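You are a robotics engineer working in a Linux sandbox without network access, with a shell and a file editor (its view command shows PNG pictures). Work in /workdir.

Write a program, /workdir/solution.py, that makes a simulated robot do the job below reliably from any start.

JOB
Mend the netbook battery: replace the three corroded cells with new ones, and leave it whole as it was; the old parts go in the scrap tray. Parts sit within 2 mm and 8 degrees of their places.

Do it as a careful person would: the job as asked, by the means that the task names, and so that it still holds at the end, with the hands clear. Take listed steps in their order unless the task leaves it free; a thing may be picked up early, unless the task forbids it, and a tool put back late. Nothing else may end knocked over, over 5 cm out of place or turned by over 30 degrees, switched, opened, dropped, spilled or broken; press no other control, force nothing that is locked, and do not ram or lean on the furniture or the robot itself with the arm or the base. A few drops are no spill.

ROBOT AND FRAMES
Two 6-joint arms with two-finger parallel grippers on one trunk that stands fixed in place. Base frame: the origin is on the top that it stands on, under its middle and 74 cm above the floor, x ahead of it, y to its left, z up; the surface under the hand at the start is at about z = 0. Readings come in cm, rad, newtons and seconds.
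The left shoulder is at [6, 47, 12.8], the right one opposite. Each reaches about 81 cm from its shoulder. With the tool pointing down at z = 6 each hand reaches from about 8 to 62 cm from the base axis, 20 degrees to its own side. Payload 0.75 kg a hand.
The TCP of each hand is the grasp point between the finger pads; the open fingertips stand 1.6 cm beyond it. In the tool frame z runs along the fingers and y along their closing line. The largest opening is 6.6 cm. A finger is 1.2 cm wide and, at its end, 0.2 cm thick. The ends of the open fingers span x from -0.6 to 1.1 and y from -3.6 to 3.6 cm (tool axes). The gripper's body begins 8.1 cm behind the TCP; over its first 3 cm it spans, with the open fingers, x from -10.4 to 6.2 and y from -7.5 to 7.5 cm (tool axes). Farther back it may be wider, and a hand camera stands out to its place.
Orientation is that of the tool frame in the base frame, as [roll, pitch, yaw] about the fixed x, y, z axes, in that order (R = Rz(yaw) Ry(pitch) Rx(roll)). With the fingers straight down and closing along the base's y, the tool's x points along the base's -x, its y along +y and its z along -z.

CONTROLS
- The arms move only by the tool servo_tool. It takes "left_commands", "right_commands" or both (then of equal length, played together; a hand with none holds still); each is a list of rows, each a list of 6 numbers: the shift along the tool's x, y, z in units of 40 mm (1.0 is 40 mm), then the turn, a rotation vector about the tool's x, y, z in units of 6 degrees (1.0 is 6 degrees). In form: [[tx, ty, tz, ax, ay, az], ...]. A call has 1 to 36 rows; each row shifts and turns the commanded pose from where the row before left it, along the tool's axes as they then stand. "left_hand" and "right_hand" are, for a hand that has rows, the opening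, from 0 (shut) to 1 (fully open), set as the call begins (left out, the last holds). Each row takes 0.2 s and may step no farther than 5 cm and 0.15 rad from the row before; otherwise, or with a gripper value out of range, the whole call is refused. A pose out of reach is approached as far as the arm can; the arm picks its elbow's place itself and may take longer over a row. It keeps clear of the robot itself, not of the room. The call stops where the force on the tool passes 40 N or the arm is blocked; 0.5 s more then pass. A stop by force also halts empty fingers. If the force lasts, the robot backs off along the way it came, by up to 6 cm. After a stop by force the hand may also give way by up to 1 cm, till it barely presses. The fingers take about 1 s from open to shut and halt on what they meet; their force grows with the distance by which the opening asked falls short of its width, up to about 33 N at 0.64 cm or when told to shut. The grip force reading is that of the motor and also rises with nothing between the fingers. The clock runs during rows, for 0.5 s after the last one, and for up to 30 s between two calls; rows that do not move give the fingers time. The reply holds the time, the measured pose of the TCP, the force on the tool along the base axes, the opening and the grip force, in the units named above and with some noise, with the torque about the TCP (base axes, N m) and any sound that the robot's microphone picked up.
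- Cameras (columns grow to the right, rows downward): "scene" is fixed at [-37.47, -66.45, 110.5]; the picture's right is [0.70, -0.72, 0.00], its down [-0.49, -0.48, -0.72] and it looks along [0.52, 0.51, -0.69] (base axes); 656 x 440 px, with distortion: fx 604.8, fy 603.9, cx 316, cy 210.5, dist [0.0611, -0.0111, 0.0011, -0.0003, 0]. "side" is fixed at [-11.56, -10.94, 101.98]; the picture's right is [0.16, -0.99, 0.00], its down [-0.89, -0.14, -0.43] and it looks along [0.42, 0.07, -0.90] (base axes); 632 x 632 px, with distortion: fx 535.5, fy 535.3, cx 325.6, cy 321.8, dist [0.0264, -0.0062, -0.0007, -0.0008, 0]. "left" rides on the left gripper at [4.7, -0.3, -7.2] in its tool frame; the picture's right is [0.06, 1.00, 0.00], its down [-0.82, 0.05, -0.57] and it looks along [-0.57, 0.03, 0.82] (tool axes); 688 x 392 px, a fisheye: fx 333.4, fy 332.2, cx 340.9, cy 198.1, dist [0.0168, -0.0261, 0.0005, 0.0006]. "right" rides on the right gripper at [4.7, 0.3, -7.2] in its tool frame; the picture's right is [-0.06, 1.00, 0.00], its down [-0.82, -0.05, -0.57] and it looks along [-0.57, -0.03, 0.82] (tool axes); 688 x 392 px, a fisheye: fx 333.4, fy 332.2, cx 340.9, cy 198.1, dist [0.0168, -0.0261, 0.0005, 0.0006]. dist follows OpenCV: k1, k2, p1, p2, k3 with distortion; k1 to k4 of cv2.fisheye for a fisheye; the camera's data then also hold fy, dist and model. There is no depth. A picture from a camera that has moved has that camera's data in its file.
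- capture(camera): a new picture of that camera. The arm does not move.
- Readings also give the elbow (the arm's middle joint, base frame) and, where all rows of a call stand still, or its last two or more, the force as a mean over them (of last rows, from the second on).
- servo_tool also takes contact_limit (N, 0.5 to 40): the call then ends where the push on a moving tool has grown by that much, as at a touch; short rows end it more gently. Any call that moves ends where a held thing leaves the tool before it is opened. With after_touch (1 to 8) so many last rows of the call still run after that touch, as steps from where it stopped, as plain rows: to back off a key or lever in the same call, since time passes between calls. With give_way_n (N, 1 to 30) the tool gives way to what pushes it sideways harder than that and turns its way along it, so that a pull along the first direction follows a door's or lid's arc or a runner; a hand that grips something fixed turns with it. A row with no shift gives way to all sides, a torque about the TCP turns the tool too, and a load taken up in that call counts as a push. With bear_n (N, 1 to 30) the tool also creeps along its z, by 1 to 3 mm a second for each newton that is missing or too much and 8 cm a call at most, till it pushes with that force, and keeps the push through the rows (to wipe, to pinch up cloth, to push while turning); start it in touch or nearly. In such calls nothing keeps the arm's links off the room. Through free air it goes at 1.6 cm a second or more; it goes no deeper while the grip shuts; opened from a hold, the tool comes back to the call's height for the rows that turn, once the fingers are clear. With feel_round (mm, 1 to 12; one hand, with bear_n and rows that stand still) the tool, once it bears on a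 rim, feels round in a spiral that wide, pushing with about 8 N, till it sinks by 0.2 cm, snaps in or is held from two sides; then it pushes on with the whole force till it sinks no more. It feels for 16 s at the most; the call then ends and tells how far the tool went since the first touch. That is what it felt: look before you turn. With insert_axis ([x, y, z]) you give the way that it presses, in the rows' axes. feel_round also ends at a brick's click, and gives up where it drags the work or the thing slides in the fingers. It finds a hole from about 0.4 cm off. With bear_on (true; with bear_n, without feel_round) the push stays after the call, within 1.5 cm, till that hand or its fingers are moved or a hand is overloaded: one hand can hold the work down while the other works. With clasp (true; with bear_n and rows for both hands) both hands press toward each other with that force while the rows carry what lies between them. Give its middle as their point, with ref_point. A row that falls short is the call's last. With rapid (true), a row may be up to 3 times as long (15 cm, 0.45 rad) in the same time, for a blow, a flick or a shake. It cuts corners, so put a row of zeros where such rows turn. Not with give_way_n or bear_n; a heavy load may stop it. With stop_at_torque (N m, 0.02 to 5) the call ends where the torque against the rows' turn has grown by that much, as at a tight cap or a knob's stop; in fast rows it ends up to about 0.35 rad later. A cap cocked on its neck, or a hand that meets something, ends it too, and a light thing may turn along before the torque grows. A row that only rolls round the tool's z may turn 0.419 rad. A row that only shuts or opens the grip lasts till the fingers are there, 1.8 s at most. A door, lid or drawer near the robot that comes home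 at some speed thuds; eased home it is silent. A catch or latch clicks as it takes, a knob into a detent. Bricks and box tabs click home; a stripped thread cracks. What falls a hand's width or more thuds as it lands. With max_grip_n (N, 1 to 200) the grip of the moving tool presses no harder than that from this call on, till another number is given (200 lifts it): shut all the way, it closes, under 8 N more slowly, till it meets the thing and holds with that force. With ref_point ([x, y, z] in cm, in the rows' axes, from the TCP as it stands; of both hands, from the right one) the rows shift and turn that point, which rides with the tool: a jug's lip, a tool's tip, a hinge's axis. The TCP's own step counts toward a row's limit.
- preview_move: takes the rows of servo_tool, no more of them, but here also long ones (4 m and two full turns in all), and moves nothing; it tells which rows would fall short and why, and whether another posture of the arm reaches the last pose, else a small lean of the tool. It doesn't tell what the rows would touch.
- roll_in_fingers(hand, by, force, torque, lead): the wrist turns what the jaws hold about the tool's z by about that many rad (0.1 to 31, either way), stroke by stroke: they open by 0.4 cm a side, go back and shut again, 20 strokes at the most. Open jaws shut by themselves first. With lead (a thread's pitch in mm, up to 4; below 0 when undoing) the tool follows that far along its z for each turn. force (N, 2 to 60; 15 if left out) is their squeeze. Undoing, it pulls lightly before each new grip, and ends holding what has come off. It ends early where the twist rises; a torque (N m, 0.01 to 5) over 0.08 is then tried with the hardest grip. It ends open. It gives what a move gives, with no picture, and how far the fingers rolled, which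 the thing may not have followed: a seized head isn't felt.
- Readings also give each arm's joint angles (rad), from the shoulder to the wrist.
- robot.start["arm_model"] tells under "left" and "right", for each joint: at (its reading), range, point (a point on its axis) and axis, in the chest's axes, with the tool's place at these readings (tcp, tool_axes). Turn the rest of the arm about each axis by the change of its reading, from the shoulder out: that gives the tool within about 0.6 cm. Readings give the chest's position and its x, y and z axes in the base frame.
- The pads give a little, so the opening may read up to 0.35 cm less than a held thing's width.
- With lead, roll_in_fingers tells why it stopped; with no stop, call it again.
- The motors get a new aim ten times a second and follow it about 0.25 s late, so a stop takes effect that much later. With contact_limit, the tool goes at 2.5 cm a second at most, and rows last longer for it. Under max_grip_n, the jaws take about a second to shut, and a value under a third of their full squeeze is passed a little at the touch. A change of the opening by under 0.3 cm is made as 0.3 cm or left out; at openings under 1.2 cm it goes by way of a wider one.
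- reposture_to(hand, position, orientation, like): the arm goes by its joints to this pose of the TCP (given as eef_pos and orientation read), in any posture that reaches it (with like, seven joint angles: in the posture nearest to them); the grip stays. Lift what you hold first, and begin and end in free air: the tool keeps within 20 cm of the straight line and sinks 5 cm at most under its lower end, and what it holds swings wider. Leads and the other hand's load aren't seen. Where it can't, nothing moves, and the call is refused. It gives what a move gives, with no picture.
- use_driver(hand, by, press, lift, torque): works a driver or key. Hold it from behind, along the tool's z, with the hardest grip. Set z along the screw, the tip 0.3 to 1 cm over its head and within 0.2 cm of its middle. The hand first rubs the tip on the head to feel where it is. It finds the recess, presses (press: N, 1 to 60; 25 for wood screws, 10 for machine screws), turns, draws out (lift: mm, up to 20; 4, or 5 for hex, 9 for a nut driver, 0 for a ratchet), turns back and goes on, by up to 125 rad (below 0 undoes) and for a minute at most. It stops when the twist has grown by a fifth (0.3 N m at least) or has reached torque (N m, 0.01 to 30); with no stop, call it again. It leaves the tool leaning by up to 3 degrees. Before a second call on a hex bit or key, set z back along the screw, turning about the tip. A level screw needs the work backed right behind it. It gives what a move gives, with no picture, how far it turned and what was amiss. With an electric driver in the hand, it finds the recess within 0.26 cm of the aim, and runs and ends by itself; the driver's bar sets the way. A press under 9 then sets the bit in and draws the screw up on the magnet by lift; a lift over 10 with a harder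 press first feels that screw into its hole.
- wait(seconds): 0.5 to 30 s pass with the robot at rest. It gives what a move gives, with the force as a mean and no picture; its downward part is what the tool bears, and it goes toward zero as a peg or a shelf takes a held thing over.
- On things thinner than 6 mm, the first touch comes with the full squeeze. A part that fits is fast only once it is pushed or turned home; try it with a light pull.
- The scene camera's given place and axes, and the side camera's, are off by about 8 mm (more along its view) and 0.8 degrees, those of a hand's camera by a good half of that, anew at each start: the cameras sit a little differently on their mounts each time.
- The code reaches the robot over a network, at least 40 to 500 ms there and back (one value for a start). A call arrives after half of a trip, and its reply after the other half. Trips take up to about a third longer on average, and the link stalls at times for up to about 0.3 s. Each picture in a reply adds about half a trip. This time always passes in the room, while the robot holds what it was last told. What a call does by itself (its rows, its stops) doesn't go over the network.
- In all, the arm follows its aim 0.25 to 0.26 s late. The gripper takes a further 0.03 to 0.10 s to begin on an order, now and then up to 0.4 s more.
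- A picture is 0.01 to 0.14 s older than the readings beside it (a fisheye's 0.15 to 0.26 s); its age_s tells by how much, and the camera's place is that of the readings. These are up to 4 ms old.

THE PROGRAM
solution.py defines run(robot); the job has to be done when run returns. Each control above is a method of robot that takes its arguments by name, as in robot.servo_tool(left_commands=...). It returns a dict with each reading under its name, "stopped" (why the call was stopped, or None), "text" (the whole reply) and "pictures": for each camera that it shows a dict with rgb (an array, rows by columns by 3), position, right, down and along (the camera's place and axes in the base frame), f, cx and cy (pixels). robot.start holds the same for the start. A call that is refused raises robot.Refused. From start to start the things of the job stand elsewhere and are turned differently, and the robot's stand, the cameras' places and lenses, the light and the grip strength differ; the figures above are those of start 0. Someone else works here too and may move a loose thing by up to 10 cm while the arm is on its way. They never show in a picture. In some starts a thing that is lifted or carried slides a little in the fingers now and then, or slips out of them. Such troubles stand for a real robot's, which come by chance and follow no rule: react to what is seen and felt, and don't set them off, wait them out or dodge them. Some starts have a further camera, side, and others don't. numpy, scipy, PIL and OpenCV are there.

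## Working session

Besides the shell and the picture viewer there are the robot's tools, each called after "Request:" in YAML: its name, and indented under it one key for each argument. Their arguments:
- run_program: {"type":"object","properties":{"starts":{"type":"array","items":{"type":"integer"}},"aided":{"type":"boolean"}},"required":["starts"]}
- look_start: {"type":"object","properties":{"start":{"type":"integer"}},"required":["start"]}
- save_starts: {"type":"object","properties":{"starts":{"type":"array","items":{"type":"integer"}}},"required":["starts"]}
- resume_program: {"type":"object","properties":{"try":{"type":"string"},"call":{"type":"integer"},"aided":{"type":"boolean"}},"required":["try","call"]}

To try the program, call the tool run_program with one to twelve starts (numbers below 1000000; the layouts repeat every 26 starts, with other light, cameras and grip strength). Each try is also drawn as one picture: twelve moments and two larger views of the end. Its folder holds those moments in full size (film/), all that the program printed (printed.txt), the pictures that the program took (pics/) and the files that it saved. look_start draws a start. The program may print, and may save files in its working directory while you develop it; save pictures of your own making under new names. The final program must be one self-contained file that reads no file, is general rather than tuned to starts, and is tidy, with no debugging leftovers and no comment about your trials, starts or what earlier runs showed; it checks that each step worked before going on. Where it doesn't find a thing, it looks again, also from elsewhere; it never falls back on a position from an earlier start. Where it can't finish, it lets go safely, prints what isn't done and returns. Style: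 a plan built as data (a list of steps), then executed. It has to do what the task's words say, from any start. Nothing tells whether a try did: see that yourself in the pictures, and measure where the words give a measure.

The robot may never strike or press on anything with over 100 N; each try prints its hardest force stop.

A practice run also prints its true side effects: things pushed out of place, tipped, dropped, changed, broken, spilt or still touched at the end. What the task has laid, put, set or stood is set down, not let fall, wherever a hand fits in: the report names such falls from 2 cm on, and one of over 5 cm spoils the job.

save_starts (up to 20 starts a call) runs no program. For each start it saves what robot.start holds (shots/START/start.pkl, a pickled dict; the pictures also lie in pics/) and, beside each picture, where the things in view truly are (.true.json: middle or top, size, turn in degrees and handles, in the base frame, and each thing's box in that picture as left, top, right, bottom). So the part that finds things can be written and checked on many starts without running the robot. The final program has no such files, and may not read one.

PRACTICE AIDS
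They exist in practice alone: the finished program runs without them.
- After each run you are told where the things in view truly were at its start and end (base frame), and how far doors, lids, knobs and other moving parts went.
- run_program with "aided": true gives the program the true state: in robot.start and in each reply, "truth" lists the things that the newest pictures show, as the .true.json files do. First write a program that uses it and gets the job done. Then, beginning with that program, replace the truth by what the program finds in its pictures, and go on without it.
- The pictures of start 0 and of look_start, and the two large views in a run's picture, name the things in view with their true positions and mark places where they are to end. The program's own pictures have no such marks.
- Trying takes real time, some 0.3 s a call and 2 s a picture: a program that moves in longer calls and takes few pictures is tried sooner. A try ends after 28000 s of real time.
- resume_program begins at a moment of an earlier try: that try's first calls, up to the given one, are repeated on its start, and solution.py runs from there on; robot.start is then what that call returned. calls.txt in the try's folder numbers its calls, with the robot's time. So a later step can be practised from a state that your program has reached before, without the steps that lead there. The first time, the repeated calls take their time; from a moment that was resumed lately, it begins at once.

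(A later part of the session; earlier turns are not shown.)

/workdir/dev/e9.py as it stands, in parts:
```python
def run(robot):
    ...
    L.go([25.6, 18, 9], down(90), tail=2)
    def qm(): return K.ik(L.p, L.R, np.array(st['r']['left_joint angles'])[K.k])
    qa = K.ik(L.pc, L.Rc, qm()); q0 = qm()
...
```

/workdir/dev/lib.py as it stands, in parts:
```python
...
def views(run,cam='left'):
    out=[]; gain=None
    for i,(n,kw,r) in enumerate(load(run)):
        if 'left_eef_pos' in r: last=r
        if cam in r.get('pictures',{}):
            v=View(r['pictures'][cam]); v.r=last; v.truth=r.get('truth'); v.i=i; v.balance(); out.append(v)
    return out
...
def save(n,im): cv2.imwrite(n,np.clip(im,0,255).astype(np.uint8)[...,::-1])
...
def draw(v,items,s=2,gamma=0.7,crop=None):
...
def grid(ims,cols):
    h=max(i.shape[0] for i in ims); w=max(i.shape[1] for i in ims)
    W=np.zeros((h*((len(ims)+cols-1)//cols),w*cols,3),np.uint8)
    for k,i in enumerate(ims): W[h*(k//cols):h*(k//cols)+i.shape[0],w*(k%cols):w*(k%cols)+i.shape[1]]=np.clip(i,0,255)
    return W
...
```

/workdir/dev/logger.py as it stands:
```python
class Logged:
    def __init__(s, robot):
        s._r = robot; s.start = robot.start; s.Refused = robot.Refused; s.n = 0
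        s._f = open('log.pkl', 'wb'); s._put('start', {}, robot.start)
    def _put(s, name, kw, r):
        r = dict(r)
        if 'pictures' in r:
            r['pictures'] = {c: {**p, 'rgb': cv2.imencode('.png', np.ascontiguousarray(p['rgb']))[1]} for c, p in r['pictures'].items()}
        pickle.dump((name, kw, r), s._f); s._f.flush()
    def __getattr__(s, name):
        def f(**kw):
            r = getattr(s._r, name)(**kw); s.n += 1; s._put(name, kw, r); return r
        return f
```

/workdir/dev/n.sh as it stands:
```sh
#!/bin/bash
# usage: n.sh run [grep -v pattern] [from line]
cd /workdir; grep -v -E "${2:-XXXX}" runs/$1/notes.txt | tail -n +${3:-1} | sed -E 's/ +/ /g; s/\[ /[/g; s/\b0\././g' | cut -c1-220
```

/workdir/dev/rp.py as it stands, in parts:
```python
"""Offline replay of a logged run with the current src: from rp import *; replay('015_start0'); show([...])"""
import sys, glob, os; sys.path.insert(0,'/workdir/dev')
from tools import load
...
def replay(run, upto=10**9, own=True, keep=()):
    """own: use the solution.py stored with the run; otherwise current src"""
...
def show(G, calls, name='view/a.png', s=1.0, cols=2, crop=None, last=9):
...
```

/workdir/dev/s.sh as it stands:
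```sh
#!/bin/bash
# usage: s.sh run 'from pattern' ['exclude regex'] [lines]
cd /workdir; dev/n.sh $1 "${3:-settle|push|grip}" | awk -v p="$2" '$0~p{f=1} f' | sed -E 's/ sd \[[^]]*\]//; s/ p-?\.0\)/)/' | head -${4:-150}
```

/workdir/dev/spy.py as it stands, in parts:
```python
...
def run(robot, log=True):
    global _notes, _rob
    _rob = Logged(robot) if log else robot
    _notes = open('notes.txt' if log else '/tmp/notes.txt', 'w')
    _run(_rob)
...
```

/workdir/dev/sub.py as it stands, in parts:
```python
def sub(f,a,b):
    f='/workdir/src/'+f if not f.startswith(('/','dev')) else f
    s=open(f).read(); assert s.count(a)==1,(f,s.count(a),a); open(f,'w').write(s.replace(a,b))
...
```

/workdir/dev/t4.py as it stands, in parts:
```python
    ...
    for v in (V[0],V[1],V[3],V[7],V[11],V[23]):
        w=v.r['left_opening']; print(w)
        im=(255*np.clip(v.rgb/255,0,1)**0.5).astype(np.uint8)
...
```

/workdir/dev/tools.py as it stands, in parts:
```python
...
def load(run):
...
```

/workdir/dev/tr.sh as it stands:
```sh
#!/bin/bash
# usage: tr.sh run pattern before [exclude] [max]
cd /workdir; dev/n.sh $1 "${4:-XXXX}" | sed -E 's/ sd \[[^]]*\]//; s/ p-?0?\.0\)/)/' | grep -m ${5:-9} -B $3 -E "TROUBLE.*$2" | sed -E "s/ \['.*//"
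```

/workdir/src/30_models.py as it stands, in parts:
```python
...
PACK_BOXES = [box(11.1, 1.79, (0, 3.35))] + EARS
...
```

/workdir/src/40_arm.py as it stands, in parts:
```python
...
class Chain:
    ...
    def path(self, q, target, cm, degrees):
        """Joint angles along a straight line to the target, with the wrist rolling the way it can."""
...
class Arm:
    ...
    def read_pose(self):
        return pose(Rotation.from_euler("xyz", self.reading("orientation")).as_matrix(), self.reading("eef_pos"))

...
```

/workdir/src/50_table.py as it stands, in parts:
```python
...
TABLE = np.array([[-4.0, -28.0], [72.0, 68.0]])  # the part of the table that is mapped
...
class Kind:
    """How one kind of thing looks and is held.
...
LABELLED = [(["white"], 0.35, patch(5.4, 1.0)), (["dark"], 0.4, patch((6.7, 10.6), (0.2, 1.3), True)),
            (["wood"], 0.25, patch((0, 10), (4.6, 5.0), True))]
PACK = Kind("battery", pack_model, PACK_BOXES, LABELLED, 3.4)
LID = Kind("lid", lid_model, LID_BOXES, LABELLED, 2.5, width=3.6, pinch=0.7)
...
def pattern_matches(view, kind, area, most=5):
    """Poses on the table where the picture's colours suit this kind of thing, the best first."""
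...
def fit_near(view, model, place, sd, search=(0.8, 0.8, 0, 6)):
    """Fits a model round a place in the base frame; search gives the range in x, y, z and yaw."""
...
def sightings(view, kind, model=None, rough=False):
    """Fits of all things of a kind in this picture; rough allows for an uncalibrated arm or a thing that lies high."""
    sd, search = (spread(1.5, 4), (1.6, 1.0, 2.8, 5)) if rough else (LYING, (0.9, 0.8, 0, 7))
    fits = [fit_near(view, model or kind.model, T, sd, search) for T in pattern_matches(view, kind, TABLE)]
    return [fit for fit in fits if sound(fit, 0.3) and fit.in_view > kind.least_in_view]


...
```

View /workdir/view/b.png

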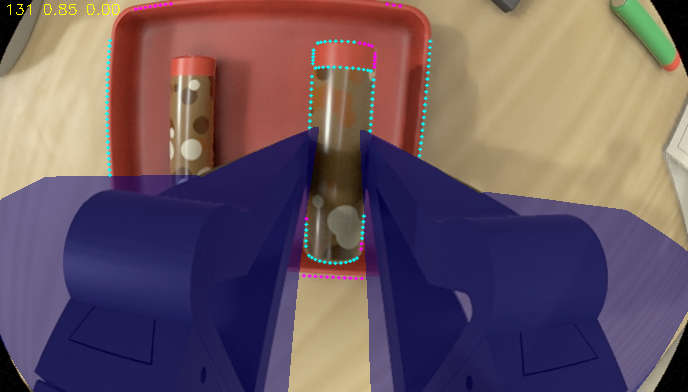

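View /workdir/view/a.png

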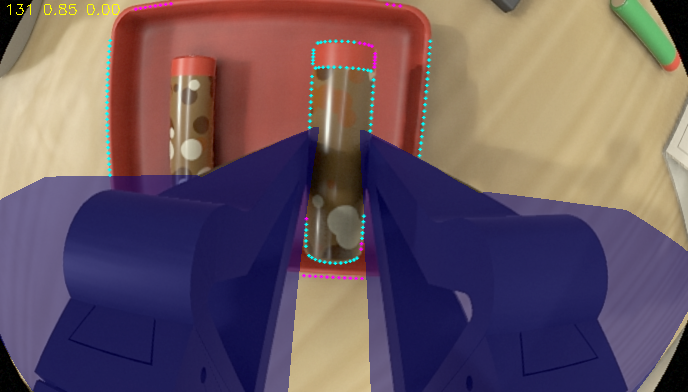

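```bash
cd /workdir; cat > dev/t21.py <<'E'
from rp import *
G=replay('028_start121',36,keep=(28,31,33,35))
print=G['_print']
import numpy as np
for c,v,m,f in G['FITS']:
    if c==35 and hasattr(f,'place'): print(id(v)%1000, G['_f'](f), G['_p'](f.place))
F=[f for f in G['FITS'] if f[0]==35 and hasattr(f[3],'place')]
views=[]
for f in F:
    if not any(f[1] is v for v in views): views.append(f[1])
ims=[lib.draw(v,[(f[3].T,f[2]) for f in F if f[1] is v],0.75) for v in views]
save('view/a.png',grid(ims,2))
E
python3 dev/t21.py; dev/s.sh 028_start121 'do not agree' | sed -n 1,16p
```

```text
take the lid off: the pictures of the battery do not agree
log ends
936 sh 1.00 iv 1.00 n 336 sd [0.03 0.03 0.03] (35.67 28.92 1.45 y-94.2 p-2.9)
984 sh 1.00 iv 0.48 n 159 sd [0.05 0.03 0.14] (35.91 28.14 0.42 y85.7 p-1.1)
528 sh 1.00 iv 0.68 n 226 sd [0.04 0.02 0.04] (35.96 28.42 1.02 y-94.5 p-1.5)
528 sh 0.03 iv 0.66 n 18 sd [0.82 0.34 0.26] (67.55 14.56 0.36 y13.2 p2.5)
496 sh 0.58 iv 0.99 n 273 sd [0.07 0.02 0.04] (36.06 28.77 1.01 y85.6 p1.6)
[35] TROUBLE the pictures of the battery do not agree ['take_lid_off:1437', 'hold_case_down:1410', 'calibrate:1344']
[35] RECOVER
[38] STEP take the lid off t 90
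[40] refit battery OK (35.01 27.49 -.02 y-90.5 p0.0) sh .99 iv .91 n 308 d [-.01 -.02 -.02 .12 .07 .01]
[50] camera right [.98 .5 .61 .95] [.32 .67 -.51 .05 .49 .22]
[50] TROUBLE the pictures of the battery do not agree ['take_lid_off:1437', 'hold_case_down:1410', 'calibrate:1344']
[50] RECOVER
[53] STEP take the lid off t 132
[55] refit battery OK (35.02 27.47 .01 y-90.5 p0.0) sh 1.00 iv .94 n 307 d [.01 .02 .01 .08 .06 -.01]
[65] camera right [.98 .5 .61 .94] [.32 .67 -.51 .04 .49 .21]
[65] calibrate right 3 (35.12 27.62 .01 y-90.3 p0.0) chi .83
[71] refit battery OK (35.05 27.48 .03 y-90.4 p0.0) sh .96 iv .57 n 164 d [-.01 .03 .03 .01 -.06 .09]
[73] refit battery OK (35.03 27.47 .01 y-90.4 p0.0) sh .97 iv .51 n 164 d [.01 -.02 -.03 .03 -.15 .02]
[91] hold lid w 3.48 sh .71 iv .34 n 81 d [.01 -.01 .01 .12 -.59 -.08]
[93] hold lid w 3.48 sh 1.00 iv .34 n 94 d [. -. . .08 .02 .07]
[96] hold lid w 3.48 sh .94 iv .34 n 91 d [.01 -.01 -.02 .05 -.15 .12]
```

View /workdir/view/a.png

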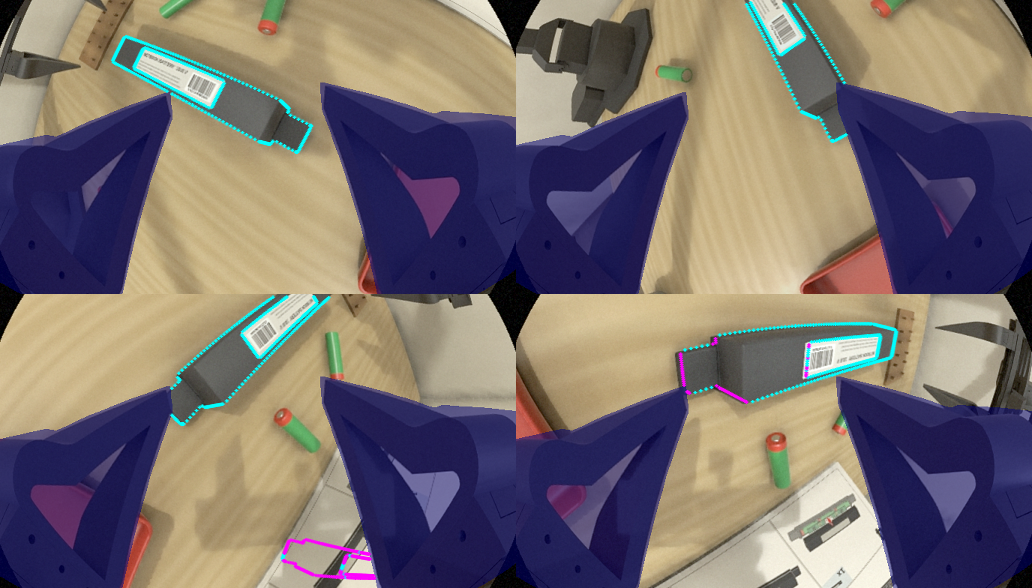

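```bash
cd /workdir; cat dev/sub.py; cat > dev/e13.py <<'E'
import sys; sys.path.insert(0,'/workdir/dev')
from sub import *
sub('50_table.py','''    fits = [fit_near(view, model or kind.model, T, sd, search) for T in pattern_matches(view, kind, TABLE)]
    return''','''    model = model or kind.model
    fits = [fit_near(view, model, T, sd, search) for T in pattern_matches(view, kind, TABLE)]
    fits = [fit_near(view, model, fit.place, sd, search) if rough and 0.3 < fit.share < 0.8 else fit for fit in fits]
    return''')
sub('50_table.py','''PACK = Kind("battery", pack_model, PACK_BOXES, LABELLED, 3.4)''','''PACK = Kind("battery", pack_model, PACK_BOXES, LABELLED, 3.4, least_in_view=0.4)''')
E
python3 dev/e13.py; cat > dev/t21.py <<'E'
from rp import *
G=replay('028_start121',36,own=False,keep=(28,31,33,35))
print=G['_print']
for c,v,m,f in G['FITS']:
    if c==35 and hasattr(f,'place'): print(id(v)%1000, G['_f'](f), G['_p'](f.place))
print(open('/tmp/notes.txt').read()[-600:])
E
python3 dev/t21.py
```

```text
def sub(f,a,b):
    f='/workdir/src/'+f if not f.startswith(('/','dev')) else f
    s=open(f).read(); assert s.count(a)==1,(f,s.count(a),a); open(f,'w').write(s.replace(a,b))
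def between(f,a,b,new):
    f='/workdir/src/'+f if not f.startswith(('/','dev')) else f
    s=open(f).read(); assert s.count(a)==1,(f,s.count(a),a); i=s.index(a); j=s.index(b,i) if b else len(s); open(f,'w').write(s[:i]+new+s[j:])
log ends
512 sh 1.00 iv 1.00 n 336 sd [0.03 0.03 0.03] (35.67 28.92 1.45 y-94.2 p-2.9)
112 sh 1.00 iv 0.48 n 159 sd [0.05 0.03 0.14] (35.91 28.14 0.42 y-94.3 p1.1)
608 sh 1.00 iv 0.68 n 226 sd [0.04 0.02 0.04] (35.96 28.42 1.02 y-94.5 p-1.5)
608 sh 0.03 iv 0.66 n 18 sd [0.82 0.34 0.26] (67.55 14.56 0.36 y13.2 p2.5)
768 sh 0.58 iv 0.99 n 273 sd [0.07 0.02 0.04] (36.06 28.77 1.01 y85.6 p1.6)
768 sh 1.00 iv 0.98 n 324 sd [0.02 0.01 0.02] (36.02 28.42 1.04 y-94.3 p-2.0)
[0] STEP look over the table t 0
[15]   camera left [0.22 0.5  0.5  0.5  0.81 0.95 0.98] [-0.1   0.13  0.27 -0.25 -0.44 -0.24]
[23]   calibrate left 8 (35.08 27.44 0.00 y-90.6 p0.0) chi 0.69
[23] STEP take the lid off t 43
[25]   refit battery OK (35.07 27.47 -0.00 y-90.6 p0.0) sh 1.00 iv 0.94 n 307 sd [0.02 0.02 0.03] d [-0.03 -0.01 -0.    0.07  0.08  0.02]
[35]   camera right [0.98 0.5  0.56 0.89] [ 0.32  0.66 -0.51  0.02  0.48  0.21]
[35]   calibrate right 4 (35.19 27.63 -0.00 y-90.2 p0.0) chi 0.86
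```

```bash
cd /workdir; grep -c recognise runs/02[4-8]*/notes.txt | grep -v ':0'; cat > dev/t22.py <<'E'
import re,glob
for f in sorted(glob.glob('/workdir/runs/02[3-8]*/notes.txt')):
    prev=None; out=[]
    for l in open(f):
        m=re.match(r'\[(\d+)\]\s+hold (.*?) w ([\d.]+) sh ([\d.]+).* d \[(.*)\]',l)
        if 'grip (0' in l: prev=None
        if m:
            d=[float(x) for x in m[5].split()]
            if prev and float(m[4])>0.6 and (abs(d[0])>0.2 or abs(d[2])>0.25 or abs(d[4])>5): out.append((m[1],m[2][:4],d[0],d[2],d[4]))
            prev=1
    print(f.split('/')[-2],out)
E
python3 dev/t22.py; ls runs/028_start121; cat runs/028_start121/printed.txt
```

```text
runs/025_start106/notes.txt:15
runs/025_start108/notes.txt:5
runs/025_start109/notes.txt:15
runs/026_start113/notes.txt:9
runs/027_start113/notes.txt:9
runs/027_start114/notes.txt:10
runs/027_start117/notes.txt:1
runs/028_start114/notes.txt:1
runs/028_start121/notes.txt:2
runs/028_start123/notes.txt:2
023_start0 []
024_start0 []
025_start105 []
025_start106 []
025_start107 []
025_start108 []
025_start109 []
025_start110 [('164', 'corr', 0.1, -0.38, -4.77)]
026_start105 []
026_start106 []
026_start109 []
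026_start111 []
026_start112 []
026_start113 [('155', 'corr', -0.26, 0.69, -9.6), ('164', 'corr', 0.13, -0.39, -19.07), ('214', 'corr', -0.27, 0.7, -10.56), ('218', 'corr', 0.05, -0.02, -11.17), ('222', 'corr', 0.02, -0.36, -5.32)]
027_start106 []
027_start113 []
027_start114 []
027_start115 [('110', 'corr', 0.05, -0.28, -1.27)]
027_start116 []
027_start117 [('264', 'new ', -0.03, 0.21, -24.11)]
028_start114 []
028_start118 []
028_start119 []
028_start120 []
028_start121 []
028_start122 []
028_start123 []
calls.txt
film
film.png
log.pkl
notes.txt
pics
printed.txt
solution.py
take the lid off: the pictures of the battery do not agree
take the lid off: the pictures of the battery do not agree
The battery is mended.
```

```bash
cd /workdir; dev/n.sh 028_start121 'settle|push|grip' | grep -B2 -A1 recognise | sed -E 's/ sd \[[^]]*\]//' | cut -c1-150;  dev/n.sh 028_start114 'settle|push|grip' | grep -B2 -A1 recognise | sed -E 's/ sd \[[^]]*\]//' | cut -c1-150; cat dev/tools.py | head -40; python3 - <<'E'
import sys; sys.path.insert(0,'/workdir/dev')
from tools import load
L=load('/workdir/runs/028_start121')
print(L[0][2]['truth'])
E
```

```text
[198] refit case OK (35.05 27.22 .02 y-90.1 p0.0) sh 1.00 iv .93 n 265 d [.03 -.08 .02 -. -.06 -.08]
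[201] refit new cell FAIL (45.90 22.27 .88 y-168.0 p0.0) sh .00 iv 1.00 n 0 d [-. . . . -. -.]
[204] recognise new cell False (45.90 22.27 .88 y-168.0 p0.0)
[206] recognise new cell True (43.04 12.65 .87 y-67.6 p0.0)
[208] refit new cell OK (42.98 12.73 .80 y-67.3 p0.0) sh 1.00 iv 1.00 n 104 d [-.09 -.02 -.1 . -. .23]
[293] refit case OK (35.64 17.09 .03 y-90.2 p0.0) sh 1.00 iv .85 n 171 d [-.08 -.03 .03 .01 -.1 . ]
[295] refit lid FAIL (29.07 16.93 .03 y-90.7 p0.0) sh .05 iv .84 n 131 d [-. -.93 -. .05 -.02 -.2 ]
[297] recognise lid True (28.22 22.47 -.04 y-90.9 p0.0)
[299] refit lid OK (28.23 22.45 .00 y-90.9 p0.0) sh 1.00 iv .84 n 230 d [.02 .01 . -.01 .06 . ]
import pickle, numpy as np, cv2
from scipy.spatial.transform import Rotation as Rot
np.set_printoptions(precision=3, suppress=True, linewidth=170)
def load(run):
    out=[]
    with open(f'{run}/log.pkl','rb') as f:
        while True:
            try: n,kw,r=pickle.load(f)
            except EOFError: break
            for c,p in r.get('pictures',{}).items(): p['rgb']=cv2.imdecode(p['rgb'],1)
            out.append((n,kw,r))
    return out
def rpy(o): return Rot.from_euler('xyz', o).as_matrix()
class Kin:
    def __init__(s, start, side):
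        m=start['arm_model'][side]; k=[0,1,3,4,5,6]; s.k=k
        c=np.array(start['chest position'])
        s.at=np.array(m['at'])[k]; s.pt=np.array(m['point'])[k]+c
        s.ax=np.array(m['axis'])[k]; s.ax/=np.linalg.norm(s.ax,axis=1)[:,None]
        s.p0=np.array(m['tcp'])+c; s.R0=Rot.from_matrix(np.array(m['tool_axes']).T).as_matrix()
    def fk(s,q):
        R=np.eye(3); t=np.zeros(3); A=[]; P=[]
        for i in range(6):
            A.append(R@s.ax[i]); P.append(R@s.pt[i]+t)
            Ri=Rot.from_rotvec(s.ax[i]*(q[i]-s.at[i])).as_matrix()
            t=t+R@(s.pt[i]-Ri@s.pt[i]); R=R@Ri
        p=R@s.p0+t; A=np.array(A); P=np.array(P)
        return p,R@s.R0,np.vstack([np.cross(A,p-P).T,A.T])
    def ik(s,p,R,q):
        q=np.array(q,float)
        for i in range(20):
            p1,R1,J=s.fk(q)
            e=np.r_[p-p1,Rot.from_matrix(R@R1.T).as_rotvec()]
            q+=np.linalg.solve(J,e)
            if np.abs(e).max()<1e-6: break
        return q
[{'name': 'green cell', 'centre': [46.4, 22.9, 0.9], 'size': [6.5, 1.8, 1.8], 'yaw': -168.0, 'tilt': 0, 'foot_top_z': [0.0, 1.8]}, {'name': 'green cell', 'centre': [19.9, 31.9, 0.9], 'size': [6.5, 1.8, 1.8], 'yaw': 137.0, 'tilt': 0, 'foot_top_z': [0.0, 1.8]}, {'name': 'green cell', 'centre': [44.7, 35.2, 0.9], 'size': [6.5, 1.8, 1.8], 'yaw': -39.0, 'tilt': 0, 'foot_top_z': [0.0, 1.8]}, {'name': 'battery lid', 'centre': [35.6, 28.0, 2.2], 'size': [22.2, 3.6, 2.5], 'yaw': -90.0, 'tilt': 0, 'foot_top_z': [0.9, 3.4]}, {'name': 'scrap tray', 'top': [34.7, 0.5, 0.4], 'size': [10.0, 12.0], 'yaw': -76.0}, {'name': 'cell rest', 'centre': [37.6, 51.5, 0.7], 'size': [8.0, 13.0, 1.3], 'yaw': -90.0, 'tilt': 0, 'foot_top_z': [0.0, 1.3]}, {'name': 'battery case', 'centre': [35.6, 28.0, 1.4], 'size': [27.2, 3.6, 2.8], 'yaw': -90.0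, 'tilt': 0, 'foot_top_z': [0.0, 2.8]}, {'name': 'battery leaflet', 'centre': [63.9, 15.2, 13.3], 'size': [42.0, 19.3, 26.5], 'yaw': -88.0, 'tilt': 0, 'foot_top_z': [0.0, 26.5]}]
```

```bash
cd /workdir; cat > dev/t23.py <<'E'
import sys; sys.path.insert(0,'/workdir/dev')
from tools import load
import numpy as np
for run,name,a,b in (('028_start121','green cell',185,208),('028_start114','battery lid',280,299)):
    L=load('/workdir/runs/'+run)
    for i in range(a,b):
        n,k,r=L[i]
        if 'truth' in r and n=='capture':
            print(i,[ (t['centre'],t['yaw']) for t in r['truth'] if t['name']==name and t['centre'][2]<1.5])
    print()
E
python3 dev/t23.py | cut -c1-150; grep -i -E "moved|someone" runs/028_start121/calls.txt | head
```

```text
188 [([46.4, 22.9, 0.9], -168.0), ([19.9, 31.9, 0.9], 137.0), ([44.7, 35.2, 0.9], -39.0)]
192 [([46.4, 22.9, 0.9], -168.0), ([19.9, 31.9, 0.9], 137.0), ([44.7, 35.2, 0.9], -39.0)]
194 [([46.4, 22.9, 0.9], -168.0), ([19.9, 31.9, 0.9], 137.0), ([44.7, 35.2, 0.9], -39.0)]
196 [([46.4, 22.9, 0.9], -168.0), ([19.9, 31.9, 0.9], 137.0), ([44.7, 35.2, 0.9], -39.0)]
198 [([46.4, 22.9, 0.9], -168.0), ([19.9, 31.9, 0.9], 137.0), ([44.7, 35.2, 0.9], -39.0)]
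201 [([43.8, 13.2, 0.9], -67.0), ([19.9, 31.9, 0.9], 137.0), ([44.7, 35.2, 0.9], -39.0)]
204 [([43.8, 13.2, 0.9], -67.0), ([19.9, 31.9, 0.9], 137.0), ([44.7, 35.2, 0.9], -39.0)]
206 [([43.8, 13.2, 0.9], -67.0), ([19.9, 31.9, 0.9], 137.0), ([44.7, 35.2, 0.9], -39.0)]

287 [([28.7, 17.4, 1.3], -90.0)]
291 [([28.7, 17.4, 1.3], -90.0)]
293 [([28.7, 17.4, 1.3], -90.0)]
295 [([27.8, 22.9, 1.3], -91.0)]
297 [([27.8, 22.9, 1.3], -91.0)]
```

```bash
cd /workdir; dev/tr.sh 028_start123 'do not get down' 14 'XXX' 1; grep -n "" runs/028_start123/calls.txt | tail -22 | cut -c1-100; ls runs/028_start123/film
```

```text
[187] hold corroded cell w 1.67 sh .95 iv .72 n 73 d [-. -.01 -.01 . .22 -.23]
[187] lower True (31.00 7.00 .90 y121.6) [.03 .2 .07 .1 ]
[188] grip (2.35,) 2.36
[190] refit corroded cell OK (31.31 7.23 .86 y121.5) sh .82 iv 1.00 n 92 d [.05 -.38 -.04 . -.01 -.06]
[190] STEP put corroded cell 2 in the scrap tray t 349
[192] refit scrap tray OK (20.99 2.47 .01 y121.2) sh 1.00 iv 1.00 n 160 d [.01 .03 .01 .34 -.31 .05]
[194] refit corroded cell FAIL (31.31 7.23 .86 y121.5) sh .00 iv 1.00 n 28 d [. 1.17 .01 -. . -1.42]
[196] recognise corroded cell False (31.31 7.23 .86 y121.5)
[198] recognise corroded cell True (36.66 -1.34 .89 y121.9)
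[200] refit corroded cell OK (36.65 -1.28 .87 y121.5) sh .69 iv 1.00 n 90 d [.06 -.03 -.03 . -.03 -.35]
[202] refit corroded cell OK (36.64 -1.28 .75 y121.5) sh .74 iv 1.00 n 83 d [-. .01 -.15 . -.04 -.03]
[205] settle l z 2.15 [-.15 -.09 .04 -.17]
[206] refit corroded cell OK (36.65 -1.29 .73 y121.6) sh .83 iv .95 n 84 d [-.01 -.01 -.01 . -.08 .14]
[208] settle l z 1.93 [-.07 -.06 .01 -.16]
[209] TROUBLE the fingers do not get down beside the corroded cell
191:191 355.7 s servo_tool
192:192 356.0 s capture
193:193 362.0 s servo_tool
194:194 362.4 s capture
195:195 368.4 s servo_tool
196:196 368.8 s capture
197:197 371.2 s servo_tool
198:198 371.6 s capture
199:199 377.7 s servo_tool
200:200 378.1 s capture
201:201 380.1 s servo_tool
202:202 380.5 s capture
203:203 382.8 s servo_tool
204:204 384.3 s servo_tool
205:205 385.8 s servo_tool
206:206 386.2 s capture
207:207 387.9 s servo_tool
208:208 389.4 s servo_tool
209:209 391.3 s servo_tool
210:210 394.0 s servo_tool
211:211 395.5 s servo_tool
212:212 401.2 s servo_tool
00_0s.png
01_20s.png
02_49s.png
03_76s.png
04_99s.png
05_121s.png
06_155s.png
07_185s.png
08_235s.png
09_279s.png
10_347s.png
11_401s.png
```

```bash
cd /workdir; cat > dev/t24.py <<'E'
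from rp import *
import numpy as np
G=replay('028_start123',209,keep=(206,))
print=G['_print']
J=G['_job']; a=J.arm
for i in (205,207,208,209,210): 
    r=G['L'][i][2]; print(i,r['left_eef_pos'],r['left_contact_force'],r['left_joint angles'],r['left_opening'])
print(G['apply'](a.pose,G['TIP']), a.aim[:3,3], a.read_pose[:3,3], a.lag*1000)
print([ (t['name'],t['centre'],t['yaw']) for t in G['L'][206][2]['truth'] if 'corr' in t['name']])
show(G,[206],s=0.8)
E
python3 dev/t24.py
```

```text
put corroded cell 2 in the scrap tray: the scrap tray is not where it was
put corroded cell 2 in the scrap tray: the scrap tray is not where it was
put corroded cell 2 in the scrap tray: the scrap tray is not where it was
put corroded cell 2 in the scrap tray: the fingers do not get down beside t
log ends
205 [37.69, -1.31, 3.68] [-12.8, 19.3, -1.8] [0.998, 0.939, 0.0, 0.7, -0.024, 1.497, -0.016] 2.5
207 [37.74, -1.42, 3.66] [2.8, -4.6, 3.8] [0.998, 0.941, 0.0, 0.698, -0.024, 1.492, -0.014] 2.5
208 [37.62, -1.35, 3.5] [6.1, -9.7, 3.1] [1.0, 0.941, 0.0, 0.705, -0.024, 1.492, -0.012] 2.5
209 [37.62, -1.5, 2.22] [2.1, -3.0, 3.8] [1.002, 0.949, 0.0, 0.73, -0.024, 1.452, -0.014] 2.5
210 [37.66, -1.57, 7.57] [-14.4, 22.6, -3.1] [1.002, 0.953, 0.0, 0.543, -0.028, 1.639, -0.012] 2.5
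[36.74 -1.39  0.64] [37.51 -1.64  7.75] [37.62 -1.5   2.22] [[  0.04   1.88]
 [-17.98  14.13]
 [  4.82   3.26]
 [  8.57   2.15]
 [ -4.5    1.64]
 [ -1.01   1.59]]
[('corroded cell', [37.1, -0.8, 0.9], 122.0), ('corroded cell', [19.2, 1.4, 1.3], 122.0)]
```

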